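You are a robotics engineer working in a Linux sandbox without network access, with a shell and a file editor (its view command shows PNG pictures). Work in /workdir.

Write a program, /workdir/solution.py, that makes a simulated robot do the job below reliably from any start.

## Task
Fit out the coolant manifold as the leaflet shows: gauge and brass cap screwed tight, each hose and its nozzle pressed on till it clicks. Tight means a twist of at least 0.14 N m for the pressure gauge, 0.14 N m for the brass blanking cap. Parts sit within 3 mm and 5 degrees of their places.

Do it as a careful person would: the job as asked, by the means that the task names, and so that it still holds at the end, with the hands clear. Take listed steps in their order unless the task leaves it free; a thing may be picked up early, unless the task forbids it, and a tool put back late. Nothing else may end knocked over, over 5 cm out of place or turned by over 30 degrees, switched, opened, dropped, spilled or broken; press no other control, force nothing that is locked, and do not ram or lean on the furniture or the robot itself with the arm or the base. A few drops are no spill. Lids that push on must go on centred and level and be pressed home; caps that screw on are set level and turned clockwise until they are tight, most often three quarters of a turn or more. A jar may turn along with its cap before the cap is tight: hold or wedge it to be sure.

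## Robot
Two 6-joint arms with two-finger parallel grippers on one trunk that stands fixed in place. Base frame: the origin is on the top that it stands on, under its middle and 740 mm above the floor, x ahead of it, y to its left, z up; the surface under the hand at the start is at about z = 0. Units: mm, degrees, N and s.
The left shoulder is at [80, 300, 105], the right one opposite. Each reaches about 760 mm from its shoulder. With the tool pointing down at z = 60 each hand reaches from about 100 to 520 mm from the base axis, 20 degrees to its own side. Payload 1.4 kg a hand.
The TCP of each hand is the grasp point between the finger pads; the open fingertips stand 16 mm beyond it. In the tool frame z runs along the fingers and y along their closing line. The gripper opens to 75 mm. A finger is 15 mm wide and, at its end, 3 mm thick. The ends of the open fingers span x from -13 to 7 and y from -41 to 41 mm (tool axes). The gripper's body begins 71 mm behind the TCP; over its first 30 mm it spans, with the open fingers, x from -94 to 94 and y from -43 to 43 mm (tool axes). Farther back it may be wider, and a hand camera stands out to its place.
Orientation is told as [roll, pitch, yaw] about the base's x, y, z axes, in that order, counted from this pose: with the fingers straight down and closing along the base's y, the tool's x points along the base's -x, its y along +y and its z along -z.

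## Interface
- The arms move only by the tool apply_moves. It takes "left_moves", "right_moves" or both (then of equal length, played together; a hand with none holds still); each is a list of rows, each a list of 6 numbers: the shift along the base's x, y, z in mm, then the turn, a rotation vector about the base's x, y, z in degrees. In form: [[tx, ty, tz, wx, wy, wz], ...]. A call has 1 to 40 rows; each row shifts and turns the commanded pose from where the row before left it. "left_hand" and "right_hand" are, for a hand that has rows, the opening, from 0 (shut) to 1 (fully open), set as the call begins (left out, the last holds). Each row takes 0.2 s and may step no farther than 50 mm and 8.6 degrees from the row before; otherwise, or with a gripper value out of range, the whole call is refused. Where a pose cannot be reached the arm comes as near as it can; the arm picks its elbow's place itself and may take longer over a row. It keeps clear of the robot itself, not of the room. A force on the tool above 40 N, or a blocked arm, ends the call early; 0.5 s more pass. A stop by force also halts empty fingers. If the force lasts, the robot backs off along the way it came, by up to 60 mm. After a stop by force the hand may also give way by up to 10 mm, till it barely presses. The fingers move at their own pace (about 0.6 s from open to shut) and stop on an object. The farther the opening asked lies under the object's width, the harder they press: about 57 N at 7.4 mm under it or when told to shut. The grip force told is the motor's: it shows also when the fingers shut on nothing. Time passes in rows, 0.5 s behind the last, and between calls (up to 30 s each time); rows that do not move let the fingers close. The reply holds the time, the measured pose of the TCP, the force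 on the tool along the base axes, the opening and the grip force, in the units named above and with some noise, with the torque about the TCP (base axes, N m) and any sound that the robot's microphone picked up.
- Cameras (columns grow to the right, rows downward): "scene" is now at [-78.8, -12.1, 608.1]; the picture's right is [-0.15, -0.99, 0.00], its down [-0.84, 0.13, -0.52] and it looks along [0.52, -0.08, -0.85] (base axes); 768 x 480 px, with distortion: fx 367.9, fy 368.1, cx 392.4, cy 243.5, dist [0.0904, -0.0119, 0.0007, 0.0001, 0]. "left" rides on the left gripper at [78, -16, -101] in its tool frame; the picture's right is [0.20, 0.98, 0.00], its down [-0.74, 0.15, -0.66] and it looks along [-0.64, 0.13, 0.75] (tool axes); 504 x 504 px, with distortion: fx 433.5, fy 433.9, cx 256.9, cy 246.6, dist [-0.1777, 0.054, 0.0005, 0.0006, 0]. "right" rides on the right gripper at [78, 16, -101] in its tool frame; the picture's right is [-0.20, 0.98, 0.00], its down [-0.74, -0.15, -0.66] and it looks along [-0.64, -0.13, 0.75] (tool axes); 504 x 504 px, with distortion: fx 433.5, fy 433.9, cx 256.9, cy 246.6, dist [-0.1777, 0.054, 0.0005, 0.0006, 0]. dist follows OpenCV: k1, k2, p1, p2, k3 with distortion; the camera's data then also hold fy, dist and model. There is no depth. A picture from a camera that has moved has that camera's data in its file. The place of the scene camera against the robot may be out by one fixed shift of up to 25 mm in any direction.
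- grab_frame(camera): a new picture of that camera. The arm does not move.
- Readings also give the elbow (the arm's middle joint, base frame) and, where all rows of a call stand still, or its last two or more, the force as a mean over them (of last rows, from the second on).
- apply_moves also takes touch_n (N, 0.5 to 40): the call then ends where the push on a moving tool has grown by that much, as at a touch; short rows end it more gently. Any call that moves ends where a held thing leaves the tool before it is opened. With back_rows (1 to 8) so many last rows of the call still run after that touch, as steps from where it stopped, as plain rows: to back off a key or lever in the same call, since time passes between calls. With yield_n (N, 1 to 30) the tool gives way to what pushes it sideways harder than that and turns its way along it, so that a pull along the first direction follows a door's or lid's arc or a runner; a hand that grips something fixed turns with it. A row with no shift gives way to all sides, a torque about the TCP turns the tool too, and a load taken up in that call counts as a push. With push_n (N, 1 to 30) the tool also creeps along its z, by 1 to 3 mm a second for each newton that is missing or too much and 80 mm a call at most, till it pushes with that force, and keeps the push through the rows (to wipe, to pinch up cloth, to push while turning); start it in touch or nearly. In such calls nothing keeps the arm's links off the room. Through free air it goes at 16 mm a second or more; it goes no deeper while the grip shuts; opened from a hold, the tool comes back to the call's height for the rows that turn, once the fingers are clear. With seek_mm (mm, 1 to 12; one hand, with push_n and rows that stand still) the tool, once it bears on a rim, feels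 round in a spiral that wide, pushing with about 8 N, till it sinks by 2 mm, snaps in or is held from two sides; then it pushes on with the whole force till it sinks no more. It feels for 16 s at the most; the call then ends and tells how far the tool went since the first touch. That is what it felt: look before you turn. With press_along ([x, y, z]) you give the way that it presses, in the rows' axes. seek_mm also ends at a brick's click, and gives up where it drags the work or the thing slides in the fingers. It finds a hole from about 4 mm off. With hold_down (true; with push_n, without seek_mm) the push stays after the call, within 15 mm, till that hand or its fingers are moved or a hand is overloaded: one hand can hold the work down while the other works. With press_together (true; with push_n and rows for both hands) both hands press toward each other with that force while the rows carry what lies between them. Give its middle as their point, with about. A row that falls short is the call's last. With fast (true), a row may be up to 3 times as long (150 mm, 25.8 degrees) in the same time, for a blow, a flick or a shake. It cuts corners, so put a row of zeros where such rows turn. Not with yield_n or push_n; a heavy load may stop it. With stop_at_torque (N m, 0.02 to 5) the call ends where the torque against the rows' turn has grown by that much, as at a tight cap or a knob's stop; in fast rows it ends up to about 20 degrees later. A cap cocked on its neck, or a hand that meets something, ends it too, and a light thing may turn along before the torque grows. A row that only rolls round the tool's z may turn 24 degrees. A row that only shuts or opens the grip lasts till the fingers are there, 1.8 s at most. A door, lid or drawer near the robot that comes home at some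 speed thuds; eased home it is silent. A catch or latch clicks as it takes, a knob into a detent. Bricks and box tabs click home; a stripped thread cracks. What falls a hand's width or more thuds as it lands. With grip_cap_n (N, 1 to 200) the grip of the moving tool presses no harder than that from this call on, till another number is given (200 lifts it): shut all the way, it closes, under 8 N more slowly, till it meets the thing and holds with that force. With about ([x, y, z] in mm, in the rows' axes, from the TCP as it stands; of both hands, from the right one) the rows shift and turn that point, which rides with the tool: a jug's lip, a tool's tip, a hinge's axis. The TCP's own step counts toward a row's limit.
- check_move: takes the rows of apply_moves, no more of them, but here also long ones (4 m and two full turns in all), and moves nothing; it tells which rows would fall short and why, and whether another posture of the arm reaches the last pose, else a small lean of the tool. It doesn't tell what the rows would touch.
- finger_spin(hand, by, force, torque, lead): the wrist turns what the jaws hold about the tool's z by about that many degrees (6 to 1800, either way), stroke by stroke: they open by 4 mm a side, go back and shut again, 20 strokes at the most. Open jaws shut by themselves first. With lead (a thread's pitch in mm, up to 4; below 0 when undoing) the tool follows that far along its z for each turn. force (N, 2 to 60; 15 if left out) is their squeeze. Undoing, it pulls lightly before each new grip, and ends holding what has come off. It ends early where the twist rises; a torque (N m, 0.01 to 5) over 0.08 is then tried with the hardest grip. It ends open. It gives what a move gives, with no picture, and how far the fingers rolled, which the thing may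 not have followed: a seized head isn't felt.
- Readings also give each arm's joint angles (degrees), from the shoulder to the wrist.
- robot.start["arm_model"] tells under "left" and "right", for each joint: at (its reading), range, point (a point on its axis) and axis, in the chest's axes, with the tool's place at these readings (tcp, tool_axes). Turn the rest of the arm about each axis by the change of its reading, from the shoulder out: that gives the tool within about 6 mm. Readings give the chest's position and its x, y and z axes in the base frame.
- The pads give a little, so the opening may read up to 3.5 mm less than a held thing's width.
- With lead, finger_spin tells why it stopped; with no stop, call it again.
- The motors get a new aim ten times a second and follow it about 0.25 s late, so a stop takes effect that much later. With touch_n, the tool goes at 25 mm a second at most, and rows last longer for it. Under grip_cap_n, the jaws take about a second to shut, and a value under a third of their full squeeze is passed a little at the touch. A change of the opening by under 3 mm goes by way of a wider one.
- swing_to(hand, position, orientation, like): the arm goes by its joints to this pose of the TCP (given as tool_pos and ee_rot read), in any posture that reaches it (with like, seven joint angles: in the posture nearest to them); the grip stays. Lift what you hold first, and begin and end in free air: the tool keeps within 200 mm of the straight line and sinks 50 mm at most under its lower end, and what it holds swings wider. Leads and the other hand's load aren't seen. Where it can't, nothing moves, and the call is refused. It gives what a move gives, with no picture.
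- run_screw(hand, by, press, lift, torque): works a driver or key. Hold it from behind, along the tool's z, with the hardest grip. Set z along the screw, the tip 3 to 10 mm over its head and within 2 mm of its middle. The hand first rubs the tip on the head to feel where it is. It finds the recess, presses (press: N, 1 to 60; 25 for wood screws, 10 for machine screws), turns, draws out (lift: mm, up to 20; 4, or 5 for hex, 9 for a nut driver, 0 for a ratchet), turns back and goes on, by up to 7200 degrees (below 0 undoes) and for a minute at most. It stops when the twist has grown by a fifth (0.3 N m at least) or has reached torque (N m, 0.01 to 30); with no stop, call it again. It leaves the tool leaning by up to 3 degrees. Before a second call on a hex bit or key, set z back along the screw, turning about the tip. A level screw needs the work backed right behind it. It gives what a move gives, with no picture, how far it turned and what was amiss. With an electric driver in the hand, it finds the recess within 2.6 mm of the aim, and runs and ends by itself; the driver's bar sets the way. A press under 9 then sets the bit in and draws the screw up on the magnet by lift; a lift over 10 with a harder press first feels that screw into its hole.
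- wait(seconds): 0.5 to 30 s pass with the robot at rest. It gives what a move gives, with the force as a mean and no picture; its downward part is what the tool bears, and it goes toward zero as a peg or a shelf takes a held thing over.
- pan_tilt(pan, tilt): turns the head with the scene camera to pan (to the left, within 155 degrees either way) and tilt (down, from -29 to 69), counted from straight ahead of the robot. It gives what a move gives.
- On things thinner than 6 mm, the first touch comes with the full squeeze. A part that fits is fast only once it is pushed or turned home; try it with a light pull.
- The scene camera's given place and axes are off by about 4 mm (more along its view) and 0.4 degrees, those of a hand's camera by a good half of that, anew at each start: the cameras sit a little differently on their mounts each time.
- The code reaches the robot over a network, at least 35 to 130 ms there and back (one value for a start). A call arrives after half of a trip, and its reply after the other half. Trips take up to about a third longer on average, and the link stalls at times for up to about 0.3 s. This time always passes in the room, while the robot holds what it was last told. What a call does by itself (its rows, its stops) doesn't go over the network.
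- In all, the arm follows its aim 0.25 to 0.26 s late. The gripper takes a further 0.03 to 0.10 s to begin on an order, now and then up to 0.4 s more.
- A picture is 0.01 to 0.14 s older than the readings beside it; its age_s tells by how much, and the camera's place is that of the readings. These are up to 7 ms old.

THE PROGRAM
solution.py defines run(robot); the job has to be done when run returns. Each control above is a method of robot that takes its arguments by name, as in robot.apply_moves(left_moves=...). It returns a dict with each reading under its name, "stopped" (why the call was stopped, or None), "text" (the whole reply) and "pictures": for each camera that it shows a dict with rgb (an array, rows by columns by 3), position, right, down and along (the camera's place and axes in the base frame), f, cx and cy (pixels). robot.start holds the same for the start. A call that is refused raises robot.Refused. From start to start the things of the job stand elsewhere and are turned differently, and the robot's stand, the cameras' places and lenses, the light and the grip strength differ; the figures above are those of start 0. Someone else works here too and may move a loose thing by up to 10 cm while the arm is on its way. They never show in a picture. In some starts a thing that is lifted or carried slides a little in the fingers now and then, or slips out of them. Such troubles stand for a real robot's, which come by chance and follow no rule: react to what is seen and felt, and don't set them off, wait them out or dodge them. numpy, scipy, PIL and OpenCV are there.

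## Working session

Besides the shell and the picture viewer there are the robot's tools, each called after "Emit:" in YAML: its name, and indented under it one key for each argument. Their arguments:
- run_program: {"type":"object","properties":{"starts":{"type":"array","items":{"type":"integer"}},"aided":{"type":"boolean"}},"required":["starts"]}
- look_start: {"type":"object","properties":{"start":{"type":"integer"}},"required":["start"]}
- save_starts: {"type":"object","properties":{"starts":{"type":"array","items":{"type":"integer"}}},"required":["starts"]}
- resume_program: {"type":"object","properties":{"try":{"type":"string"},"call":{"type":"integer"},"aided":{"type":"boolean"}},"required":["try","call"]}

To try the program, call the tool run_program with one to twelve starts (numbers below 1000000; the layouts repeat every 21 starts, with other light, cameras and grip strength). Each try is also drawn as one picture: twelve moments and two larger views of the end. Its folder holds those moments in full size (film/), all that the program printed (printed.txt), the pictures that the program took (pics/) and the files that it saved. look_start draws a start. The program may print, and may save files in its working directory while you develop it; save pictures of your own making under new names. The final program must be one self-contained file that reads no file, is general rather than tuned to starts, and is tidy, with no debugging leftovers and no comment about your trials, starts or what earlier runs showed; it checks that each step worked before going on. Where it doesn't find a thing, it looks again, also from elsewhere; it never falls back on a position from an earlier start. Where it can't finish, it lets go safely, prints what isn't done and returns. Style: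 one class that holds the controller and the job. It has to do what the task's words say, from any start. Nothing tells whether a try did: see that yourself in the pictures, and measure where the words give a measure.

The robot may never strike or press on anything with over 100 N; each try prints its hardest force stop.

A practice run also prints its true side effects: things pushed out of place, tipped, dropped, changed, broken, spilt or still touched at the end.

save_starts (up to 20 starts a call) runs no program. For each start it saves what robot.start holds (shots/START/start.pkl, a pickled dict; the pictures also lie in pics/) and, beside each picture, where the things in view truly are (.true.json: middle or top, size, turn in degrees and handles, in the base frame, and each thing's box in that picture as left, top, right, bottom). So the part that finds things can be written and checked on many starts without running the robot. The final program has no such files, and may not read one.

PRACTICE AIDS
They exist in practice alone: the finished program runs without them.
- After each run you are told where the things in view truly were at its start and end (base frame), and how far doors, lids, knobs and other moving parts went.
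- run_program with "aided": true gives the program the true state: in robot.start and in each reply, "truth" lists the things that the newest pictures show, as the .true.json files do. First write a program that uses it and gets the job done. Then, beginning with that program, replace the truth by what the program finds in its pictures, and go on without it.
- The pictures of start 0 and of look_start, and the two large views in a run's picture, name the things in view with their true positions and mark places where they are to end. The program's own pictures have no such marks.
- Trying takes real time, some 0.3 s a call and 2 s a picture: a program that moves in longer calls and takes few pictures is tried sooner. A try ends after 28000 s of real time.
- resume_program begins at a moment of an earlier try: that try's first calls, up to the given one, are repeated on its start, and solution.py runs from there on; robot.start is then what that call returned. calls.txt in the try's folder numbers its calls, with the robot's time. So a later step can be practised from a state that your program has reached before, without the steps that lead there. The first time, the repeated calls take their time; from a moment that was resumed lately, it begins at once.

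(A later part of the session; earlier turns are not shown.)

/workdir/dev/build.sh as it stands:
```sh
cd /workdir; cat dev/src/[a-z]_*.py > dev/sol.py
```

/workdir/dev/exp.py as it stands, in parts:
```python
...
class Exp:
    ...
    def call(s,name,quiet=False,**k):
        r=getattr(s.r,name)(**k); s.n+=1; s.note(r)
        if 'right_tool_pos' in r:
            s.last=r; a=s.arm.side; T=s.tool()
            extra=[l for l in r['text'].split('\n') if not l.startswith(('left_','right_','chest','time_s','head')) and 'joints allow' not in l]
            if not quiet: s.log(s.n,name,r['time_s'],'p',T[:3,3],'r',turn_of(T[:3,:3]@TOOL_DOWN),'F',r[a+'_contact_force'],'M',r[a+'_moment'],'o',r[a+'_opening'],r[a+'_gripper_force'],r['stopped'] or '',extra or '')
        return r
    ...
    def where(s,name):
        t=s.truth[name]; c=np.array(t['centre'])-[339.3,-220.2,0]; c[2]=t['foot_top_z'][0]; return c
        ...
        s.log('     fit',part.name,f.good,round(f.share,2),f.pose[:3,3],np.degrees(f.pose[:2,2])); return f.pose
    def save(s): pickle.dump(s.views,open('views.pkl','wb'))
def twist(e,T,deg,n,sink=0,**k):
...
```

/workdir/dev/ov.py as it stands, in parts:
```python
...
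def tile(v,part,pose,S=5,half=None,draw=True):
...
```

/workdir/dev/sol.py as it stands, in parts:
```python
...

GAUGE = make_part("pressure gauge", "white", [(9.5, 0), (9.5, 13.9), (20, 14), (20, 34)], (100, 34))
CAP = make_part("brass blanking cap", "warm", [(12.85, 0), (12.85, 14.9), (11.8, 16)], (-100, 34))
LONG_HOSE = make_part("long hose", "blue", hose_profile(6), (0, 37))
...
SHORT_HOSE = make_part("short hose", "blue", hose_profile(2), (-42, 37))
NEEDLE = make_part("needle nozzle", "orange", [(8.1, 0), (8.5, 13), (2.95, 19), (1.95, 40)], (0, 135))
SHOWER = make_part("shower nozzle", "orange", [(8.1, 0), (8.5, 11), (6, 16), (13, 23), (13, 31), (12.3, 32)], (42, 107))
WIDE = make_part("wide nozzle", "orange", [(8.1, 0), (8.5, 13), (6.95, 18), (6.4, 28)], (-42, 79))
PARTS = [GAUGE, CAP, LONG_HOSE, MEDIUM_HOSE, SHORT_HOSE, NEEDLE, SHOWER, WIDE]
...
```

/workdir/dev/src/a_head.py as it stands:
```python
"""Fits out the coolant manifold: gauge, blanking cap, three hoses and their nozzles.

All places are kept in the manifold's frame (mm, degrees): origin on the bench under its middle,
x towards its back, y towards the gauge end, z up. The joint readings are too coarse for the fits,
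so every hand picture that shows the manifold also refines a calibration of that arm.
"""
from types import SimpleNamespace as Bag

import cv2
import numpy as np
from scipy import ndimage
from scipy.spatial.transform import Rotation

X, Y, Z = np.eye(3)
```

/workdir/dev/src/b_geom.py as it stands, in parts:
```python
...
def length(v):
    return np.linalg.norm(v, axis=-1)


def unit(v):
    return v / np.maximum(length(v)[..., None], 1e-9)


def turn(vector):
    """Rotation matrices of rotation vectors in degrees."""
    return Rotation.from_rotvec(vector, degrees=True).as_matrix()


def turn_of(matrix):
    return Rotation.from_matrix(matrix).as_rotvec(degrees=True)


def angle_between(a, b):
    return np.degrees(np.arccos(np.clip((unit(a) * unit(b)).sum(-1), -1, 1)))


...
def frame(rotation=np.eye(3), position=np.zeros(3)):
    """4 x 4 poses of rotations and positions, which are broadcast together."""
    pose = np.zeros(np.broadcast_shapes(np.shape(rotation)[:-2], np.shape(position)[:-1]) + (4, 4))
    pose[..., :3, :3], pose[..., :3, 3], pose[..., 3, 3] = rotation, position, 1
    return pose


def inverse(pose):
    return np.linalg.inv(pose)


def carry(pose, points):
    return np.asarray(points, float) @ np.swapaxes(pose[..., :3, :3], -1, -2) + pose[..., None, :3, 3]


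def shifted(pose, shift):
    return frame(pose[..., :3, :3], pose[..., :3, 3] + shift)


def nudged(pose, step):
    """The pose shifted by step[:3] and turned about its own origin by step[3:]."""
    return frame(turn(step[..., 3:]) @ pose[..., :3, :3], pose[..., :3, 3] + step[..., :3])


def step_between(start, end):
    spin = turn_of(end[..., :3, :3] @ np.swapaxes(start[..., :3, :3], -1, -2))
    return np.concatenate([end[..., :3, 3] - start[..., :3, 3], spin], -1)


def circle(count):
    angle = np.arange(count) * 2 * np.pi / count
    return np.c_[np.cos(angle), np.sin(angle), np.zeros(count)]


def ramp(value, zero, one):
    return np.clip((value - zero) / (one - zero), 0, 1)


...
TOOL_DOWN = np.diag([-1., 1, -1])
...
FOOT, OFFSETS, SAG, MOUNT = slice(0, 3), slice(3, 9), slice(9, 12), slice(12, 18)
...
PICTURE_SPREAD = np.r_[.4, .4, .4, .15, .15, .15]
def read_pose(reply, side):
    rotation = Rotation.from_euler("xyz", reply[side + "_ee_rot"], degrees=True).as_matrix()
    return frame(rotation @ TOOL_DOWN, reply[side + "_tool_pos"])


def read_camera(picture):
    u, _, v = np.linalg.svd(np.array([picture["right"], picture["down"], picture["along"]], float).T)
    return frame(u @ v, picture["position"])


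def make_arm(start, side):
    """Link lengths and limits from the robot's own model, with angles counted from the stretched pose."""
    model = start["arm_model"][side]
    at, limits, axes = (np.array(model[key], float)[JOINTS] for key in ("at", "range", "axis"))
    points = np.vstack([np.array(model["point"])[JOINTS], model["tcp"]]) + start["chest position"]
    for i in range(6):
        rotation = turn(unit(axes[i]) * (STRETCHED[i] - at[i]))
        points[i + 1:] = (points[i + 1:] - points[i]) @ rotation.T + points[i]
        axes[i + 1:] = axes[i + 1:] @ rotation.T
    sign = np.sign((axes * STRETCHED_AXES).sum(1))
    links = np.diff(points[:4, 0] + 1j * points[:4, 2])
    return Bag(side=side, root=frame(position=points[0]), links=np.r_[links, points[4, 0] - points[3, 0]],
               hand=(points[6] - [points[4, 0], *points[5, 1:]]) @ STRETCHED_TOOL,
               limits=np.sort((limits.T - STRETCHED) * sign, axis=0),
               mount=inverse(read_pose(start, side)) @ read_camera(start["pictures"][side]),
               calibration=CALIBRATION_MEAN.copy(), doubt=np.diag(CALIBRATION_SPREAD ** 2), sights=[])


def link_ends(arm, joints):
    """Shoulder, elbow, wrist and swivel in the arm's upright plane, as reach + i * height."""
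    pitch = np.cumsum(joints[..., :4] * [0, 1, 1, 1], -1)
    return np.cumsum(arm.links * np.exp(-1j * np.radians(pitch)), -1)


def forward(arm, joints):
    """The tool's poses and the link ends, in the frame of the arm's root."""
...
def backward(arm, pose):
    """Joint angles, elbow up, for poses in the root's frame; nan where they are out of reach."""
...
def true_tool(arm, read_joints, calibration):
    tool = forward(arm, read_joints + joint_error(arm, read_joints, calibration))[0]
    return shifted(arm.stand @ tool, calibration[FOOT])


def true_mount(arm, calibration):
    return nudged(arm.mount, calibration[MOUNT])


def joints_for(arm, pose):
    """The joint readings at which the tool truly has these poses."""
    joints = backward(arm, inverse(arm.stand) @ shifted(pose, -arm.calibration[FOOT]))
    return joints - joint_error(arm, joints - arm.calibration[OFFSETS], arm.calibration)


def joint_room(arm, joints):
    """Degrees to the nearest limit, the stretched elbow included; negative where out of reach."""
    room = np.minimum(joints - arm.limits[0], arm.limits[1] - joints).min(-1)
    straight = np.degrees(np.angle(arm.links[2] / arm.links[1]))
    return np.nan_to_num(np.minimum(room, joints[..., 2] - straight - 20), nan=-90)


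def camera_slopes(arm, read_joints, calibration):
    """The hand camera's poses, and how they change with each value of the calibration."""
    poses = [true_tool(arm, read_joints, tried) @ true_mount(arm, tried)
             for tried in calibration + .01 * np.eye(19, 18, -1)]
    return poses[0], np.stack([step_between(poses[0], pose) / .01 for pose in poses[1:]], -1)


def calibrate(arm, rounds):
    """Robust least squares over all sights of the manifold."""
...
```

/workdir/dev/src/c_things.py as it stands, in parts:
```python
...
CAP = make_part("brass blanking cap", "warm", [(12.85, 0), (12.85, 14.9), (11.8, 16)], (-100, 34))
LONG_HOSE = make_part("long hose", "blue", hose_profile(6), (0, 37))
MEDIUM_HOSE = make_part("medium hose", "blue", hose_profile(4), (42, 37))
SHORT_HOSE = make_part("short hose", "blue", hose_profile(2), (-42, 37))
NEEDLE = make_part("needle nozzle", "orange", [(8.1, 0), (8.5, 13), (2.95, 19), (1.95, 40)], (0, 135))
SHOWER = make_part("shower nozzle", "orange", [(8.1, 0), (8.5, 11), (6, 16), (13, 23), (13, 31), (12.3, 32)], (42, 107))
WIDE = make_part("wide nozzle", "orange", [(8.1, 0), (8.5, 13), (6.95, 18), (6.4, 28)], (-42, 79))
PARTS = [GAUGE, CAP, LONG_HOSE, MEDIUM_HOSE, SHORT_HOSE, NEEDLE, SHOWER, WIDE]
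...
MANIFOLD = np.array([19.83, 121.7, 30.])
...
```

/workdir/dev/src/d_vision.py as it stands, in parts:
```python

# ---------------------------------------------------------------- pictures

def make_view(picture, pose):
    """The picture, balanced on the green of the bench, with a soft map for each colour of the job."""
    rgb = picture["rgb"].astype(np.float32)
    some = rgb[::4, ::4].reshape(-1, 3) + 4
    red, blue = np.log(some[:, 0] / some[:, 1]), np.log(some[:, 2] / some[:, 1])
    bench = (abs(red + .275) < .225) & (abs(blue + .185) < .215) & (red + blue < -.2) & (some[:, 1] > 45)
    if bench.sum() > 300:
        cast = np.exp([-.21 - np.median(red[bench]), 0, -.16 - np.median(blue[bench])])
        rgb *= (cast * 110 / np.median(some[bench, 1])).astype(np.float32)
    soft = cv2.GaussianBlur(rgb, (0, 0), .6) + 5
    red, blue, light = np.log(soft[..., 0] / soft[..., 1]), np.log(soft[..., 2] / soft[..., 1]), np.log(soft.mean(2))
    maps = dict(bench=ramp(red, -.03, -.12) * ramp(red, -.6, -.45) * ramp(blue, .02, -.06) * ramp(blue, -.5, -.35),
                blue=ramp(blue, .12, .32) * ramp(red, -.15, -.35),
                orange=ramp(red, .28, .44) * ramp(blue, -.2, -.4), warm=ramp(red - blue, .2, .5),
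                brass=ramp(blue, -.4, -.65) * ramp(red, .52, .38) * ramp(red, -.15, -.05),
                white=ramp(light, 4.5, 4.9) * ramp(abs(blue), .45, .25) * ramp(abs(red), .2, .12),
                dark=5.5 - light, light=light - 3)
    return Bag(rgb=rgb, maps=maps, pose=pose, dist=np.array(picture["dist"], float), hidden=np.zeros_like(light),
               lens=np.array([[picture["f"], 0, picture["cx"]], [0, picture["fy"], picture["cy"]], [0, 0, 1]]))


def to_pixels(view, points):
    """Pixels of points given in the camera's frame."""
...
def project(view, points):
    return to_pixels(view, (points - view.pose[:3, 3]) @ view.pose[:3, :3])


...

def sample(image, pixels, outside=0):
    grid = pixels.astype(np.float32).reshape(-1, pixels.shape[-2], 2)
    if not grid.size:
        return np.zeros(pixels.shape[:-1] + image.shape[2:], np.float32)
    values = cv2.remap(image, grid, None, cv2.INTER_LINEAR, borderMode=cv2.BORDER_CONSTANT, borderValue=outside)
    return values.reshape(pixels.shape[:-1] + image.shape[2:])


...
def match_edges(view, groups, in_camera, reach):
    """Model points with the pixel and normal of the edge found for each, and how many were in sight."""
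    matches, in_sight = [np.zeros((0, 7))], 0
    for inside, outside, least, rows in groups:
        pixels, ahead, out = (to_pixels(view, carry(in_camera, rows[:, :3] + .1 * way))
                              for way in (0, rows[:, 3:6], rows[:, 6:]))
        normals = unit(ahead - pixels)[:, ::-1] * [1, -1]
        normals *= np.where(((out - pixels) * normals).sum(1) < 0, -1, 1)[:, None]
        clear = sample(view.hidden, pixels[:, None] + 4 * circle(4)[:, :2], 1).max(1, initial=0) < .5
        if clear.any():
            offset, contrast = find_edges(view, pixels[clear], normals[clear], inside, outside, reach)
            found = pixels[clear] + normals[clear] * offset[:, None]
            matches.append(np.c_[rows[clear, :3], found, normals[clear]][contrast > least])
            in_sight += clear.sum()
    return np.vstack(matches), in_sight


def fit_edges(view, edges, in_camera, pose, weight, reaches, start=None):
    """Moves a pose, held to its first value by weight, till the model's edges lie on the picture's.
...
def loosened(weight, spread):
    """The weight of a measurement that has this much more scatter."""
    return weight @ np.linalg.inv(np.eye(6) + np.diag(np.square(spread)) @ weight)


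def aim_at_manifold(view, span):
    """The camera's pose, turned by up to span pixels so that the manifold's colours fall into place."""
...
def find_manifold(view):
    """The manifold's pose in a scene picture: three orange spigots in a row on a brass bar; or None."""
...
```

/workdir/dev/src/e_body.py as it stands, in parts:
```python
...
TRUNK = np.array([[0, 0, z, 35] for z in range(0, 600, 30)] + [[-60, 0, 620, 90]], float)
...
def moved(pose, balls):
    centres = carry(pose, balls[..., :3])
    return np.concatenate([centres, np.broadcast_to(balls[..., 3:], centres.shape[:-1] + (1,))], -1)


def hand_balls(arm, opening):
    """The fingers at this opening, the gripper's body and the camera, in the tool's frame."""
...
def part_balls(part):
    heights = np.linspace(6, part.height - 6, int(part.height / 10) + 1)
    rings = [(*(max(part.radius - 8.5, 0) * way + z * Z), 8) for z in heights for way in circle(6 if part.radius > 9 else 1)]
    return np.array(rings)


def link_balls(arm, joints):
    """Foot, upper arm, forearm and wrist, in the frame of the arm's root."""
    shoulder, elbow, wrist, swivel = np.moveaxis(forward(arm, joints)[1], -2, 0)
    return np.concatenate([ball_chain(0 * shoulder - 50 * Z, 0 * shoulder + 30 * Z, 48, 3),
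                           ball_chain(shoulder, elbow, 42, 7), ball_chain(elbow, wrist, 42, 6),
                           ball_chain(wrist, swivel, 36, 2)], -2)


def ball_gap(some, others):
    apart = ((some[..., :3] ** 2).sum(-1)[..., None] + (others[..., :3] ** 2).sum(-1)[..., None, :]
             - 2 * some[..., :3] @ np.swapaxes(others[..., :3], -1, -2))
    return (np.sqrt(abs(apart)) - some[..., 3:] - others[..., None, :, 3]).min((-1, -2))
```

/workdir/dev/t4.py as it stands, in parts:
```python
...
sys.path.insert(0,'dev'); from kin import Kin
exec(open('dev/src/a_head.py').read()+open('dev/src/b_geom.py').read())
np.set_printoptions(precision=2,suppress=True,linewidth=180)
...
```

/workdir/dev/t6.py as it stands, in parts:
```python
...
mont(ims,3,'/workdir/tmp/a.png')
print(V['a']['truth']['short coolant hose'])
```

```bash
cd /workdir; python3 - <<'EOF'
import re
p='dev/src/c_things.py'; s=open(p).read()
s=s.replace("(0, 37))","(0, 36))").replace("(42, 37))","(42, 36))").replace("(-42, 37))","(-42, 36))").replace("(0, 135)","(0, 134)").replace("(42, 107)","(42, 106)").replace("(-42, 79)","(-42, 78)")
open(p,'w').write(s)
p='dev/src/d_vision.py'; s=open(p).read()
s=s.replace("""    return Bag(rgb=rgb, maps=maps, pose=pose, dist=np.array(picture["dist"], float), hidden=np.zeros_like(light),
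               lens=np.array([[picture["f"], 0, picture["cx"]], [0, picture["fy"], picture["cy"]], [0, 0, 1]]))
""","""    return Bag(rgb=rgb, maps=maps, pose=pose, dist=np.array(picture["dist"], float), depth=np.full_like(light, FAR),
               lens=np.array([[picture["f"], 0, picture["cx"]], [0, picture["fy"], picture["cy"]], [0, 0, 1]]))
""")
s=s.replace("# ---------------------------------------------------------------- pictures\n","# ---------------------------------------------------------------- pictures\n\nFAR = 5000.\n\n")
s=s.replace("""def sample(image""","""def veil(view, balls):
    \"\"\"Notes for each pixel how far the camera can see before one of these balls is in the way.\"\"\"
    seen = moved(inverse(view.pose), balls)
    seen = seen[seen[:, 2] > np.maximum(seen[:, 3], length(seen[:, :2]) / 2)]
    seen = seen[np.argsort(-length(seen[:, :3]))]
    across = unit(np.cross(seen[:, :3], Y))
    rims = circle(12)[:, :2] @ np.stack([across, np.cross(unit(seen[:, :3]), across)], 1) * seen[:, None, 3:]
    view.depth[:] = FAR
    for ball, rim in zip(seen, to_pixels(view, seen[:, None, :3] + 1.04 * rims)):
        cv2.fillConvexPoly(view.depth, rim.round().astype(np.int32), float(length(ball[:3]) - ball[3] / 2))


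def sample(image""")
s=s.replace("""        clear = sample(view.hidden, pixels[:, None] + 4 * circle(4)[:, :2], 1).max(1, initial=0) < .5
""","""        depth = sample(view.depth, pixels[:, None] + 4 * circle(4)[:, :2]).min(1, initial=FAR)
        clear = depth > length(carry(in_camera, rows[:, :3]))
""")
open(p,'w').write(s)
EOF
cat >> dev/src/e_body.py <<'EOF'


def prism_gap(across, balls, height):
    """Gaps of balls to a prism that stands on z = 0, given their centres' level distance from it."""
    along = abs(balls[..., 2] - height / 2) - height / 2
    outside = np.hypot(np.maximum(across, 0), np.maximum(along, 0))
    return (outside + np.minimum(np.maximum(across, along), 0) - balls[..., 3]).min(-1)


def block_gap(balls, middle, half, height):
    over = abs(balls[..., :2] - middle) - half
    return prism_gap(np.minimum(over.max(-1), 0) + length(np.maximum(over, 0)), balls, height)


def part_gap(balls, part, pose):
    local = moved(inverse(pose), balls)
    return prism_gap(length(local[..., :2]) - part.radius, local, part.height)


# ---------------------------------------------------------------- the map of the bench

CELL = 4.
MAP_CORNER = np.array([-700., -800])
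MAP_CELLS = np.stack(np.meshgrid(np.arange(300), np.arange(400)), -1) * CELL + MAP_CORNER
LOW, BULKY, TALL = 8., 95., 280.


def distance_map(region):
    """Signed distance in mm from a region of the map."""
    outside, inside = (cv2.distanceTransform(side.astype(np.uint8), cv2.DIST_L2, 5) for side in (~region, region))
    return (np.clip(outside - inside, -200, 200) * CELL - np.where(region, -CELL, CELL) / 2).astype(np.float32)


def clutter_maps(covered):
    """Distance maps by height: whatever covers the bench is taken to be the taller, the wider it is."""
    inside = distance_map(covered)
    bulky, tall = (covered & (distance_map(inside < -radius) < radius * spread) for radius, spread in ((42, 1.15), (85, 1.4)))
    return {LOW: inside, BULKY: distance_map(bulky), TALL: distance_map(tall)}


def on_map(distances, points):
    return sample(distances, (points[..., :2] - MAP_CORNER) / CELL)
EOF
cat > dev/src/j_job.py <<'EOF'


# ---------------------------------------------------------------- the job

PARKED = np.array([0., -30, -5, 45, 0, 0])
DRAWN_IN = np.array([0., -25, 5, 84, 0, 0])
MANIFOLD_BLOCKS = [((0, 0), MANIFOLD[:2], MANIFOLD[2]), ((0, 0), (8, 50), 45), ((0, 0), (14, 142), 10), ((35, 0), (18, 10), 26)]


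class Setback(Exception):
    """A step did not work out; the part is looked for and tried again."""


def tool_rotation(heading, tilt, spin=0.):
    """Fingers tilted from straight down towards a heading, the camera on the low side unless spun."""
    heading, tilt, spin = (np.asarray(angle, float)[..., None] for angle in (heading, tilt, spin))
    return turn(heading * Z) @ turn(-tilt * Y) @ turn(spin * Z) @ TOOL_DOWN


class Job:
    def __init__(self, robot):
        self.robot, self.reading = robot, robot.start
        self.random = np.random.default_rng(0)
        self.arms = [make_arm(robot.start, side) for side in ("left", "right")]
        self.main = None
        self.scene_stand = None
        self.covered = np.ones(MAP_CELLS.shape[:2], bool)
        self.clutter = {}
        self.loose, self.fitted = [], []

    # ------------------------------------------------------------ readings

    def joints(self, arm):
        return backward(arm, inverse(arm.root) @ read_pose(self.reading, arm.side))

    def tool(self, arm):
        return true_tool(arm, self.joints(arm), arm.calibration)

    def opening(self, arm):
        return self.reading[arm.side + "_opening"]

    def force(self, arm):
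        return arm.stand[:3, :3] @ self.reading[arm.side + "_contact_force"]

    def other(self, arm):
        return self.arms[arm is self.arms[0]]

    # ------------------------------------------------------------ room

    def hand(self, arm):
        """The hand and what it holds, in the tool's frame."""
        balls = hand_balls(arm, self.opening(arm))
        return np.vstack([balls, moved(arm.held.pose, part_balls(arm.held.part))]) if arm.held else balls

    def body(self, arm):
        links = moved(shifted(arm.stand, arm.calibration[FOOT]), link_balls(arm, self.joints(arm)))
        return np.vstack([links, moved(self.tool(arm), self.hand(arm))])

    def trunk(self, arm):
        return moved(shifted(arm.stand, arm.calibration[FOOT]) @ inverse(arm.root), TRUNK)

    def gaps(self, arm, joints, hand):
        """For each posture: the gaps to low clutter, to the bench, and to each other thing."""
        stand = shifted(arm.stand, arm.calibration[FOOT])
        hand = moved(true_tool(arm, joints, arm.calibration), hand).astype(np.float32)
        links = moved(stand, link_balls(arm, joints)).astype(np.float32)
        both = np.concatenate([hand, links[..., 5:, :]], -2)
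        gaps = [prism_gap(on_map(self.clutter[LOW], hand), hand, LOW), (hand[..., 2] - hand[..., 3]).min(-1)]
        gaps += [prism_gap(on_map(self.clutter[height], both), both, height) for height in (BULKY, TALL)]
        gaps += [np.min([block_gap(hand, *block) for block in MANIFOLD_BLOCKS], 0)]
        gaps += [part_gap(hand, thing.part, thing.pose) for thing in self.loose + self.fitted]
        others = np.vstack([self.trunk(arm), self.body(self.other(arm))[:18]]).astype(np.float32)
        gaps += [ball_gap(hand[..., ::2, :], links[..., :10, :]) + 5, ball_gap(both[..., ::2, :], others) - 5]
        return np.stack(gaps, -1)

    # ------------------------------------------------------------ moving

    def act(self, arm, rows, opening=None, **options):
        """Plays rows, in calls of at most 40, till they end or one is stopped."""
        if opening is not None:
            options[arm.side + "_hand"] = float(np.clip(opening / 75, 0, 1))
        for first in range(0, len(rows), 40):
            options[arm.side + "_moves"] = np.round(rows[first:first + 40], 3).tolist()
            self.reading = self.robot.apply_moves(**options)
            if self.reading["stopped"]:
                break
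        return self.reading["stopped"]

    def rows_along(self, arm, path, pace=35., count=None):
        """Even rows from where the arm is through a path of joint angles."""
        path = np.vstack([self.joints(arm), path])
        fine = np.linspace(path[:-1], path[1:], 12, axis=1).reshape(-1, 6)
        poses = forward(arm, fine)[0]
        steps = step_between(poses[:-1], poses[1:])
        done = np.r_[0, np.cumsum(np.maximum(length(steps[:, :3]), 5 * length(steps[:, 3:])))]
        marks = np.linspace(0, done[-1], (count or int(done[-1] / pace) + 1) + 1)
        poses = forward(arm, np.stack([np.interp(marks, done, column) for column in fine.T], -1))[0]
        return step_between(poses[:-1], poses[1:])

    def is_allowed(self, arm, path):
        rows = self.rows_along(arm, path, count=40)
        return "short" not in self.robot.check_move(**{arm.side + "_moves": rows.tolist()})["text"]

    def route(self, arm, goal):
        """The shortest of some raised joint paths that keeps well clear of everything; or None."""
        start, hand = self.joints(arm), self.hand(arm)
        ends = self.gaps(arm, np.array([start, goal]), hand)[:, 1:].min(0)
        for spread in (.6, 1.3):
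            lift = self.random.normal([0, -18, -12, 0, 0, 0], [7, 12, 14, 14, 6, 6], (40, 2, 6)) * spread
            lift[::2, 1] = lift[::2, 0]
            lift[0] = 0
            vias = start + (goal - start) * np.sort(self.random.uniform(0, 1, (40, 2, 1)), 1) + lift
            corners = np.concatenate([np.tile(start, (40, 1, 1)), vias, np.tile(goal, (40, 1, 1))], 1)
            corners = corners[(joint_room(arm, vias) > 3).all(1) & (link_ends(arm, vias)[..., 3].real > 60).all(1)]
            paths = np.linspace(corners[:, :-1], corners[:, 1:], 12, axis=2).reshape(len(corners), -1, 6)
            gaps = self.gaps(arm, paths, hand)[..., 1:]
            steps = abs(np.diff(paths, axis=1)).max(-1)
            crowding = (ramp(gaps, 50, 0) ** 3).sum(-1)[:, 1:]
            cost = (steps * (1 + 20 * crowding)).sum(1) + 1e4 * (gaps < np.minimum(ends - 2, 15)).any((1, 2))
            for best in np.argsort(cost)[:3]:
                if cost[best] < 1e4 and self.is_allowed(arm, corners[best, 1:]):
                    return corners[best, 1:]
        return None

    def travel(self, arm, goals):
        """Goes to the first of these postures that can be reached, and tells which that was."""
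        for index, goal in enumerate(goals[:6]):
            path = self.route(arm, goal)
            if path is not None:
                if self.act(arm, np.vstack([self.rows_along(arm, path), np.zeros((2, 6))])):
                    raise Setback("the move was stopped: " + self.reading["stopped"])
                return index
        raise Setback("no free way")

    def glide(self, arm, pose, pace=20., still=0, **options):
        """Moves the tool straight to a pose."""
        start = self.tool(arm)
        path = joints_for(arm, nudged(start, step_between(start, pose) * np.linspace(.2, 1, 5)[:, None]))
        if joint_room(arm, path).min() < -20:
            raise Setback("out of reach")
        return self.act(arm, np.vstack([self.rows_along(arm, path, pace), np.zeros((still, 6))]), **options)

    def settle(self, arm, pose, within=.7):
        """The soft arm stops short of its aim, so the rest is asked for again."""
        for _ in range(5):
            if length(step_between(self.tool(arm), pose) * [1, 1, 1, .5, .5, .5]) < within:
                break
            self.glide(arm, pose)

    def park(self, arm):
        if abs(self.joints(arm) - PARKED).max() > 10:
            self.travel(arm, [PARKED])

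    # ------------------------------------------------------------ looking

    def veil_known(self, view, *leave_out):
        """Marks what the robot and the known parts hide."""
        balls = [moved(thing.pose, part_balls(thing.part)) for thing in self.fitted + self.loose
                 if thing.sure and not any(thing is other for other in leave_out)]
        veil(view, np.vstack([view.robot, *balls]) + [0, 0, 0, 1])

    def scene_view(self):
        picture = self.robot.grab_frame(camera="scene")["pictures"]["scene"]
        told = read_camera(picture)
        view = make_view(picture, told)
        first = self.scene_stand is None
        if first:
            manifold = find_manifold(view)
            if manifold is None:
                return None
            self.scene_stand = inverse(manifold)
        view.pose = self.scene_stand @ told
        if first:
            weight = np.diag(np.array([20, 20, 15, .3, .3, 2]) ** -2.)
            view.pose = fit_edges(view, manifold_edges, inverse, view.pose, weight, (5, 3, 2, 2)).pose
            self.scene_stand = view.pose @ inverse(told)
            manifold = inverse(self.scene_stand)
            manifold = frame(turn(turn_of(manifold[:3, :3]) * Z), manifold[:3, 3] * [1, 1, 0])
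            for arm in self.arms:
                arm.stand = inverse(manifold) @ arm.root
            self.main = min(self.arms, key=lambda arm: length(arm.stand[:2, 3]))
        view.robot = np.vstack([*map(self.body, self.arms), self.trunk(self.main)]) + [0, 0, 0, 12]
        return view

    def map_bench(self, view):
        veil(view, view.robot)
        pixels = project(view, np.concatenate([MAP_CELLS, 0 * MAP_CELLS[..., :1]], -1))
        depth = sample(view.depth, pixels, -FAR)
        in_view = depth > 0
        self.covered[in_view] = ((depth > .99 * FAR) & (sample(view.maps["bench"], pixels) < .3))[in_view]
        self.covered &= (abs(MAP_CELLS) > [40, 145]).any(-1)
        self.clutter = clutter_maps(self.covered)

    def hand_view(self, arm):
        """A picture from the hand, placed by the manifold where enough of that shows."""
        picture = self.robot.grab_frame(camera=arm.side)["pictures"][arm.side]
        joints = backward(arm, inverse(arm.root) @ read_camera(picture) @ inverse(arm.mount))
        pose, slopes = camera_slopes(arm, joints, arm.calibration)
        view = make_view(picture, pose)
        own = self.hand(arm)
        view.robot = moved(pose @ inverse(true_mount(arm, arm.calibration)), own)
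        self.veil_known(view)
        doubt = slopes @ arm.doubt @ slopes.T + np.diag(PICTURE_SPREAD ** 2)
        span = min(100, 8 * np.sqrt(doubt[:3, :3].trace() / 4 + doubt[3:, 3:].trace() * 4))
        reaches, start = ((12, 8, 5, 3, 2, 2), aim_at_manifold(view, span)) if span > 20 else ((6, 4, 3, 2, 2), None)
        fit = fit_edges(view, manifold_edges, inverse, pose, np.linalg.inv(doubt), reaches, start)
        view.placed = fit.good > (60 if arm.sights else 130) and fit.share > (.45 if arm.sights else .6)
        if view.placed:
            arm.sights.append((joints, fit.pose, loosened(2 * fit.weight, PICTURE_SPREAD)))
            calibrate(arm, 3)
            view.pose = fit.pose
        view.tool = view.pose @ inverse(true_mount(arm, arm.calibration))
        view.robot = np.vstack([moved(view.tool, own), self.body(self.other(arm))[:10]])
        view.fit = fit
        return view

    def viewpoints(self, arm, target, distance, room=35):
        """Clear postures that show a point beside the fingers, with the directions of their sight lines."""
        count = 700
        rotation = tool_rotation(*self.random.uniform([-180, -25, -35], [180, 45, 35], (count, 3)).T)
        lens = arm.mount[:3, 3]
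        aim = lens + unit(turn(12 * np.cross(unit(lens * [1, 1, 0]), -Z)) @ arm.mount[:3, 2]) * distance
        joints = joints_for(arm, frame(rotation, target - rotation @ aim))
        sight = rotation @ unit(aim - lens)
        usable = (joint_room(arm, joints) > 5) & (sight[:, 2] < -.45)
        joints, sight = joints[usable], sight[usable]
        if len(joints):
            usable = self.gaps(arm, joints, self.hand(arm))[:, 1:].min(-1) > room
            joints, sight = joints[usable], sight[usable]
        return joints, sight

    def learn_arm(self, arm):
        """Calibrates an arm by looking at the manifold: first as a whole, then from the most telling places."""
        for attempt in range(12):
            if len(arm.sights) >= 6:
                return
            target = np.array([0, self.random.uniform(-40, 40) * bool(arm.sights), 30])
            distance = self.random.uniform(190, 250) if arm.sights else 330 + 15 * attempt
            joints, sight = self.viewpoints(arm, target, distance, 30 if arm.sights else 50)
            if not len(joints):
                continue
            cost = angle_between(sight, np.array([.65, 0, -.75])) + self.random.uniform(0, 5 * attempt + 1, len(sight))
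            if arm.sights:
                slopes = camera_slopes(arm, joints, arm.calibration)[1] / PICTURE_SPREAD[:, None]
                gain = np.linalg.slogdet(np.eye(6) + slopes @ arm.doubt @ slopes.transpose(0, 2, 1))[1]
                cost = np.maximum(cost - 20 - 10 * len(arm.sights), 0) / 3 - gain
            self.travel(arm, joints[np.argsort(cost)])
            self.hand_view(arm)
        if len(arm.sights) < 3:
            raise Setback(f"the {arm.side} hand's camera does not find the manifold")

    def begin(self):
        for arm in self.arms:
            drawn_in = DRAWN_IN + self.joints(arm) * [1, 0, 0, 0, 0, 0]
            self.act(arm, self.rows_along(arm, [drawn_in, PARKED]), opening=50)
        for pan in (None, -30, 30, 0, -60, 60):
            if pan is not None:
                self.reading = self.robot.pan_tilt(pan=pan, tilt=55)
            view = self.scene_view()
            if view:
                return self.map_bench(view)
        raise Setback("the manifold is not in sight")
EOF
sed -i 's/doubt=np.diag(CALIBRATION_SPREAD \*\* 2), sights=\[\])/doubt=np.diag(CALIBRATION_SPREAD ** 2), sights=[],\n               stand=frame(position=points[0]), held=None)/' dev/src/b_geom.py
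sh dev/build.sh
cat > dev/t12.py <<'EOF'
from exp import *
st=pickle.load(open('/workdir/shots/0/start.pkl','rb'))
j=Job(Bag(start=st)); a=j.arms[1]
for q0 in (j.joints(a),np.array([11.2,4.6,9.9,76.9,0,11])):
  for q in np.vstack([np.linspace(q0,DRAWN_IN,6),np.linspace(DRAWN_IN,PARKED,5)]):
    H=moved(a.root@forward(a,q)[0],hand_balls(a,75)); print(q,(a.root@forward(a,q)[0])[:3,3],'maxx',(H[:,0]+H[:,3]).max().round(),'minz',(H[:,2]-H[:,3]).min().round(),link_ends(a,q)[3].real.round())
print(len(hand_balls(a,75)),a.mount)
lens=a.mount[:3,3]; print(unit(turn(12 * np.cross(unit(lens * [1, 1, 0]), -Z)) @ a.mount[:3, 2]),a.mount[:3,2]*100)
print(unit(turn(12 * np.cross(unit(lens * [1, 1, 0]), -Z)) @ a.mount[:3, 2])*100)
EOF
cd dev; python3 t12.py
```

```text
[  0.3  26.4 -18.1  83.1   0.2   0.5] [ 398.9 -297.1  126.8] maxx 499.0 minz 111.0 387.0
[  0.3  16.1 -13.5  83.3   0.2   0.4] [ 374.2 -297.8  164.9] maxx 467.0 minz 149.0 346.0
[ 0.2  5.8 -8.9 83.4  0.1  0.3] [ 345.  -298.5  196.5] maxx 431.0 minz 180.0 301.0
[ 0.1 -4.5 -4.3 83.6  0.1  0.2] [ 312.6 -299.1  221.3] maxx 392.0 minz 205.0 252.0
[  0.1 -14.7   0.4  83.8   0.    0.1] [ 278.5 -299.6  238.8] maxx 350.0 minz 222.0 201.0
[  0. -25.   5.  84.   0.   0.] [ 243.9 -300.   249.3] maxx 308.0 minz 233.0 151.0
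[  0. -25.   5.  84.   0.   0.] [ 243.9 -300.   249.3] maxx 308.0 minz 233.0 151.0
[  0.  -26.2   2.5  74.2   0.    0. ] [ 282.3 -300.   282. ] maxx 324.0 minz 267.0 150.0
[  0.  -27.5   0.   64.5   0.    0. ] [ 313.2 -300.   325.8] maxx 332.0 minz 302.0 147.0
[  0.  -28.8  -2.5  54.8   0.    0. ] [ 334.2 -300.   378.7] maxx 351.0 minz 322.0 139.0
[  0. -30.  -5.  45.   0.   0.] [ 343.4 -300.   438.3] maxx 360.0 minz 351.0 127.0
[11.2  4.6  9.9 76.9  0.  11. ] [ 298.1 -244.3  125.8] maxx 398.0 minz 110.0 292.0
[ 9.  -1.3  8.9 78.3  0.   8.8] [ 294.5 -256.3  153.3] maxx 387.0 minz 137.0 270.0
[ 6.7 -7.2  7.9 79.7  0.   6.6] [ 287.1 -268.2  179.8] maxx 373.0 minz 163.0 245.0
[  4.5 -13.2   7.   81.2   0.    4.4] [ 276.1 -279.7  204.8] maxx 355.0 minz 188.0 216.0
[  2.2 -19.1   6.   82.6   0.    2.2] [ 261.6 -290.5  228.1] maxx 333.0 minz 211.0 185.0
[  0. -25.   5.  84.   0.   0.] [ 243.9 -300.   249.3] maxx 308.0 minz 233.0 151.0
[  0. -25.   5.  84.   0.   0.] [ 243.9 -300.   249.3] maxx 308.0 minz 233.0 151.0
[  0.  -26.2   2.5  74.2   0.    0. ] [ 282.3 -300.   282. ] maxx 324.0 minz 267.0 150.0
[  0.  -27.5   0.   64.5   0.    0. ] [ 313.2 -300.   325.8] maxx 332.0 minz 302.0 147.0
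[  0.  -28.8  -2.5  54.8   0.    0. ] [ 334.2 -300.   378.7] maxx 351.0 minz 322.0 139.0
[  0. -30.  -5.  45.   0.   0.] [ 343.4 -300.   438.3] maxx 360.0 minz 351.0 127.0
103 [[  -0.2   -0.7   -0.6   77.6]
 [   1.    -0.2   -0.1   16.7]
 [  -0.    -0.7    0.8 -100.3]
 [   0.     0.     0.     1. ]]
[-0.5 -0.1  0.9] [-64.2 -13.3  75.5]
[-47.4  -9.7  87.5]
```

```bash
cd /workdir; df -h . | tail -1; ls runs/015_start0/pics | head -8; cat runs/015_start0/calls.txt | head -20 | cut -c1-150
cat > dev/dbg.py <<'EOF'
import pickle,sys,time,os,traceback,zlib
import sol
from sol import *
np.set_printoptions(precision=1,suppress=True,linewidth=220)
class Spy:
    def __init__(s,robot):
        s.r=robot; s.start=robot.start; s.Refused=robot.Refused; s.n=0; s.truth={}; s.job=None; s.f=open('log.txt','w'); s.note(robot.start); s.t0=time.time()
    def note(s,r):
        for t in r.get('truth',[]): s.truth[t['name']]=t
    def log(s,*a): print(*a,file=s.f,flush=True)
    def __getattr__(s,name):
        def call(**k):
            r=getattr(s.r,name)(**k); s.n+=1; s.note(r)
            if name=='grab_frame': s.picture=r['pictures'][k['camera']]; s.seen=r.get('truth',[])
            elif name=='check_move':
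                if 'short' in r['text']: s.log(s.n,'check',r['text'][:200].replace('\n',' '))
            elif name=='apply_moves':
                a=s.job.arms['right_moves' in k]; side=a.side; s.job.reading=r; T=s.job.tool(a)
                extra=[l for l in r['text'].split('\n') if not l.startswith(('left_','right_','chest','time_s','head'))]
                opts={x:(np.round(y,2).tolist()) for x,y in k.items() if 'moves' not in x}
                s.log(' ',s.n,side[0],len(k[side+'_moves']),opts or '','t',r['time_s'],'p',T[:3,3],'F',s.job.force(a),'M',r[side+'_moment'],'o',r[side+'_opening'],r[side+'_gripper_force'],r['stopped'] or '',extra or '')
            return r
        return call
class DebugJob(Job):
    def __init__(s,robot):
        s.spy=Spy(robot); s.spy.job=s; super().__init__(s.spy); s.views=[]; s.log=s.spy.log; sol.LOG=s.log
    def keep(s,v,kind,**k):
        p=dict(s.spy.picture); p['rgb']=cv2.imencode('.png',p['rgb'])[1]
        s.views.append(dict(p=p,pose=v.pose,robot=v.robot,kind=kind,n=s.spy.n,truth=s.spy.seen,alltruth=dict(s.spy.truth),toworld=s.toworld(s.main),view=v.__dict__.setdefault('notes',[]),**k))
    def toworld(s,arm): return shifted(arm.stand,arm.calibration[FOOT])@inverse(arm.root)
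    def scene_view(s):
        v=super().scene_view()
        if v: s.keep(v,'scene'); s.log(s.spy.n,'scene',len(s.views)-1)
        return v
    def hand_view(s,arm):
        c=arm.calibration.copy(); v=super().hand_view(arm)
        q=s.joints(arm); pred=true_tool(arm,q,c)@true_mount(arm,c)
        s.log(s.spy.n,'view',len(s.views),arm.side,'placed' if v.placed else '-',step_between(pred,v.pose) if v.placed else '')
        s.keep(v,arm.side,tool=v.tool,opening=s.opening(arm),q=q,placed=v.placed,tag=getattr(s,'tag',None)); return v
    def save(s):
        pickle.dump(s.views,open('views.pkl','wb')); s.log('real time',round(time.time()-s.spy.t0),'cpu',round(time.process_time()))
    def state(s,name):
        d={k:v for k,v in s.__dict__.items() if k not in('spy','robot','views','log','reading')}
        pickle.dump(d,open(name,'wb')); s.log('STATE',name,'call',s.spy.n)
    def restore(s,name):
        s.__dict__.update(pickle.load(open(name,'rb')))
        for t in s.loose+s.fitted+[a.held for a in s.arms if a.held]: t.part=next((p for p in PARTS if p.name==t.part.name),t.part)
def load(run):
    import glob
    V=pickle.load(open(glob.glob(f'/workdir/runs/{run}*/views.pkl')[0],'rb'))
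    return V
def view_of(d):
    p=dict(d['p']); p['rgb']=cv2.imdecode(p['rgb'],1); v=make_view(p,d['pose']); v.robot=d['robot']; return v
def image(v,flip=False):
    im=(np.clip(v.rgb/220,0,1)**.8*255).astype(np.uint8)[...,::-1].copy(); return im[::-1,::-1].copy() if flip else im
NAMES={p.name:n for p,n in zip(PARTS,["pressure gauge","brass blanking cap","long coolant hose","medium coolant hose","short coolant hose","needle nozzle","shower nozzle","wide nozzle"])}
EOF
cat > solution.py <<'EOF'
import sys; sys.path.insert(0,'/workdir/dev')
from dbg import *
def run(robot):
    j=DebugJob(robot)
    try:
        j.begin(); j.learn_arm(j.main); j.log(j.main.calibration)
        W=j.toworld(j.main)
        for p in PARTS:
            t=j.spy.truth.get(NAMES[p.name])
            if t is None: j.log('UNSEEN',p.name); continue
            c=carry(W,[t['centre']])[0]; j.loose.append(Bag(part=p,pose=frame(position=[c[0],c[1],t['foot_top_z'][0]]),sure=True))
        for t in j.loose:
            j.tag=t.part.name
            for d in (240,190):
                aim=t.pose[:3,3]+Z*t.part.height/2+j.random.normal(0,8,3)*[1,1,0]
                q,sight=j.viewpoints(j.main,aim,d)
                if not len(q): j.log('NOVIEW',t.part.name,d); continue
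                cost=abs(sight[:,2]+.7)*10+length(q-j.joints(j.main))/100+j.random.uniform(0,1,len(q))
                try: j.travel(j.main,q[np.argsort(cost)]); j.hand_view(j.main)
                except Setback as e: j.log('SETBACK',e)
        j.tag=None; j.park(j.main); j.learn_arm(j.other(j.main)); j.log(j.other(j.main).calibration)
    except Exception: j.log(traceback.format_exc())
    j.save()
EOF
```

```text
/dev/vda        252G  2.0G   80G   3% /
014_right.json
014_right.png
016_right.json
016_right.png
019_right.json
019_right.png
021_right.json
021_right.png
1 2.2 s apply_moves
2 2.2 s grab_frame
3 4.7 s apply_moves
4 4.8 s grab_frame
5 10.3 s apply_moves
6 10.3 s grab_frame
7 14.6 s apply_moves
8 14.6 s grab_frame
9 17.4 s apply_moves
10 17.4 s grab_frame
11 20.8 s apply_moves
12 20.9 s grab_frame
13 24.9 s apply_moves
14 24.9 s grab_frame
15 26.3 s apply_moves
16 26.4 s grab_frame
17 27.2 s apply_moves
18 27.9 s apply_moves
19 28.7 s apply_moves
20 29.4 s apply_moves
```

Emit:
run_program:
  starts: [0]
  aided: true

```text
start 0: the program ran to its end; ended at 7 s after 3 calls; force stops 0; side effects: none; picture: runs/018_start0/film.png
truly, at the start (base frame, mm): pressure gauge middle [188.0, -225.0, 17.0], turned 12.0 degrees; brass blanking cap middle [420.0, -483.0, 8.0], turned -177.0 degrees; long coolant hose middle [432.0, 16.0, 63.0], turned -67.0 degrees; medium coolant hose middle [383.0, -5.0, 49.0], turned -67.0 degrees; short coolant hose middle [399.0, -161.0, 25.0], turned 22.0 degrees; needle nozzle middle [420.0, -353.0, 20.0], turned 165.0 degrees; shower nozzle middle [306.0, -199.0, 16.0], turned 20.0 degrees; wide nozzle middle [198.0, -289.0, 14.0], turned 86.0 degrees; yellow collet middle [419.0, 182.0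, 23.0], turned -90.0 degrees; blue collet middle [363.0, 182.0, 23.0], turned -90.0 degrees; blue collet middle [307.0, 182.0, 23.0], turned -90.0 degrees; knurled collet nut middle [255.0, 289.0, 11.0], turned -90.0 degrees; nozzle peg board middle [340.0, -425.0, 9.0], turned -90.0 degrees; ball stylus middle [419.0, 128.0, 47.0], turned -90.0 degrees; spot drill middle [363.0, 128.0, 43.0], turned -90.0 degrees; collet block middle [335.0, 155.0, 9.0], turned -90.0 degrees
truly, at the end (base frame, mm): pressure gauge middle [188.0, -225.0, 17.0], turned 12.0 degrees; brass blanking cap middle [420.0, -483.0, 8.0], turned -177.0 degrees; long coolant hose middle [432.0, 16.0, 63.0], turned -67.0 degrees; medium coolant hose middle [383.0, -5.0, 49.0], turned -67.0 degrees; short coolant hose middle [399.0, -161.0, 25.0], turned 22.0 degrees; needle nozzle middle [420.0, -353.0, 20.0], turned 165.0 degrees; shower nozzle middle [306.0, -199.0, 16.0], turned 20.0 degrees; wide nozzle middle [198.0, -289.0, 14.0], turned 86.0 degrees; blue collet middle [307.0, 182.0, 23.0], turned -90.0 degrees; blue collet middle [363.0, 182.0, 23.0], turned -90.0 degrees; spot drill middle [363.0, 128.0, 43.0], turned -90.0 degrees; knurled collet nut middle [255.0, 289.0, 11.0], turned -90.0 degrees; edge finder middle [251.0, 128.0, 45.0], turned -90.0 degrees; engraving point middle [307.0, 128.0, 42.0], turned -90.0 degrees; yellow collet middle [251.0, 182.0, 23.0], turned -90.0 degrees; yellow collet middle [419.0, 182.0, 23.0], turned -90.0 degrees
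```

```bash
cd /workdir; cat runs/018_start0/log.txt
```

```text
  1 l 14 {'left_hand': 0.67} t 3.4 p [342.  299.5 436.4] F [-0.3  1.4  1.2] M [0.02, 0.07, -0.03] o 49.9 0.0  ["left joints allow a turn about the tool's z of: [120.0, -120.0]"]
  2 r 14 {'right_hand': 0.67} t 6.7 p [ 344.7 -299.4  434.5] F [ 0.  -0.6 -3.3] M [0.02, 0.01, 0.01] o 50.0 0.1  ["right joints allow a turn about the tool's z of: [120.0, -120.0]"]
3 scene 0
Traceback (most recent call last):
  File "solution.py", line 6, in run
    j.begin(); j.learn_arm(j.main); j.log(j.main.calibration)
               ~~~~~~~~~~~^^^^^^^^
  File "/workdir/dev/sol.py", line 830, in learn_arm
    self.travel(arm, joints[np.argsort(cost)])
    ~~~~~~~~~~~^^^^^^^^^^^^^^^^^^^^^^^^^^^^^^^
  File "/workdir/dev/sol.py", line 711, in travel
    path = self.route(arm, goal)
  File "/workdir/dev/sol.py", line 699, in route
    gaps = self.gaps(arm, paths, hand)[..., 1:]
           ~~~~~~~~~^^^^^^^^^^^^^^^^^^
  File "/workdir/dev/sol.py", line 648, in gaps
    hand = moved(true_tool(arm, joints, arm.calibration), hand).astype(np.float32)
                 ~~~~~~~~~^^^^^^^^^^^^^^^^^^^^^^^^^^^^^^
  File "/workdir/dev/sol.py", line 170, in true_tool
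    tool = forward(arm, read_joints + joint_error(arm, read_joints, calibration))[0]
           ~~~~~~~^^^^^^^^^^^^^^^^^^^^^^^^^^^^^^^^^^^^^^^^^^^^^^^^^^^^^^^^^^^^^^^
  File "/workdir/dev/sol.py", line 138, in forward
    rotation = (turn(joints[..., :1] * Z) @ turn(joints[..., 1:4].sum(-1, keepdims=True) * Y)
                ~~~~^^^^^^^^^^^^^^^^^^^^^
  File "/workdir/dev/sol.py", line 29, in turn
    return Rotation.from_rotvec(vector, degrees=True).as_matrix()
           ~~~~~~~~~~~~~~~~~~~~^^^^^^^^^^^^^^^^^^^^^^
  File "scipy/spatial/transform/_rotation.pyx", line 1280, in scipy.spatial.transform._rotation.Rotation.from_rotvec
ValueError: Expected `rot_vec` to have shape (3,) or (N, 3), got (17, 36, 3)

real time 4 cpu 0
```

```bash
cd /workdir; python3 - <<'EOF'
p='dev/src/b_geom.py'; s=open(p).read()
s=s.replace("""    return Rotation.from_rotvec(vector, degrees=True).as_matrix()
""","""    return Rotation.from_rotvec(np.reshape(vector, (-1, 3)), degrees=True).as_matrix().reshape(np.shape(vector) + (3,))
""")
s=s.replace("""    return Rotation.from_matrix(matrix).as_rotvec(degrees=True)
""","""    return Rotation.from_matrix(matrix.reshape(-1, 3, 3)).as_rotvec(degrees=True).reshape(matrix.shape[:-1])
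""")
open(p,'w').write(s)
EOF
sh dev/build.sh
cat > dev/fake.py <<'EOF'
from dbg import *
class Fake:
    """Kinematic stand-in: moves exactly, shows a stored scene picture."""
    class Refused(Exception): pass
    def __init__(s,k,scene=None):
        s.start=pickle.load(open(f'/workdir/shots/{k}/start.pkl','rb')); s.r=dict(s.start); s.r['stopped']=None; s.r['text']=''; s.scene=scene
        s.mount={a:inverse(read_pose(s.r,a))@read_camera(s.start['pictures'][a]) for a in('left','right')}
    def apply_moves(s,**k):
        s.r=dict(s.r)
        for a in('left','right'):
            T=read_pose(s.r,a)
            for row in k.get(a+'_moves',[]):
                row=np.array(row); assert length(row[:3])<=50 and (length(row[3:])<=8.6 or 0),row; T=nudged(T,row)
            s.r[a+'_tool_pos']=T[:3,3]; s.r[a+'_ee_rot']=Rotation.from_matrix(T[:3,:3]@TOOL_DOWN).as_euler('xyz',degrees=True)
            if a+'_hand' in k: s.r[a+'_opening']=k[a+'_hand']*75
        return s.r
    def check_move(s,**k): return dict(text='every row is in reach')
    def grab_frame(s,camera):
        p=dict(s.scene or s.start['pictures'][camera]) if camera=='scene' else dict(s.start['pictures'][camera])
        if camera!='scene':
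            C=read_pose(s.r,camera)@s.mount[camera]; p.update(position=C[:3,3],right=C[:3,0],down=C[:3,1],along=C[:3,2])
        return dict(pictures={camera:p})
EOF
cd tmp; python3 -c "
import sys; sys.path[:0]=['/workdir','/workdir/dev']
from fake import *
j=DebugJob(Fake(0)); j.begin()
import cProfile,pstats
try: cProfile.run('j.learn_arm(j.main)','prof')
except Setback as e: print(e)
pstats.Stats('prof').sort_stats('cumtime').print_stats(12)
" | tail -22; tail -5 log.txt
```

```text
Tue Dec 22 01:53:47 2026    prof

         186298 function calls (186280 primitive calls) in 0.403 seconds

   Ordered by: cumulative time
   List reduced from 339 to 12 due to restriction <12>

   ncalls  tottime  percall  cumtime  percall filename:lineno(function)
        1    0.000    0.000    0.403    0.403 {built-in method builtins.exec}
        1    0.000    0.000    0.403    0.403 <string>:1(<module>)
        1    0.000    0.000    0.403    0.403 /workdir/dev/sol.py:815(learn_arm)
        3    0.000    0.000    0.247    0.082 /workdir/dev/dbg.py:35(hand_view)
        3    0.000    0.000    0.219    0.073 /workdir/dev/sol.py:777(hand_view)
       10    0.001    0.000    0.127    0.013 /workdir/dev/sol.py:645(gaps)
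        3    0.000    0.000    0.127    0.042 /workdir/dev/sol.py:708(travel)
        3    0.001    0.000    0.121    0.040 /workdir/dev/sol.py:687(route)
        3    0.002    0.001    0.115    0.038 /workdir/dev/sol.py:432(fit_edges)
     3574    0.066    0.000    0.066    0.000 {method 'reduce' of 'numpy.ufunc' objects}
       40    0.011    0.000    0.064    0.002 /workdir/dev/sol.py:551(block_gap)
        3    0.001    0.000    0.056    0.019 /workdir/dev/sol.py:458(aim_at_manifold)


6 view 1 right - 
  8 r 4  t 0.0 p [-136.5   17.1  201.5] F [ 0.2 -0.2 -0.7] M [-0.01, 0.0, -0.02] o 50.0 0.1  ['']
9 view 2 right - 
  11 r 6  t 0.0 p [-172.2   50.2  181.5] F [ 0.2 -0.2 -0.7] M [-0.01, 0.0, -0.02] o 50.0 0.1  ['']
12 view 3 right - 
```

```bash
cd /workdir; python3 - <<'EOF'
p='dev/src/j_job.py'; s=open(p).read()
s=s.replace("""            self.travel(arm, joints[np.argsort(cost)])
            self.hand_view(arm)
        if len(arm.sights) < 3""","""            with suppress(Setback):
                self.travel(arm, joints[np.argsort(cost)])
                self.hand_view(arm)
        if len(arm.sights) < 3""")
open(p,'w').write(s)
p='dev/src/a_head.py'; s=open(p).read()
s=s.replace("from types import","from contextlib import suppress\nfrom types import")
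open(p,'w').write(s)
p='dev/dbg.py'; s=open(p).read()
s=s.replace("'head'))]","'head')) and 'joints allow' not in l and l]")
open(p,'w').write(s)
EOF
sh dev/build.sh
```

```text
(no output)
```

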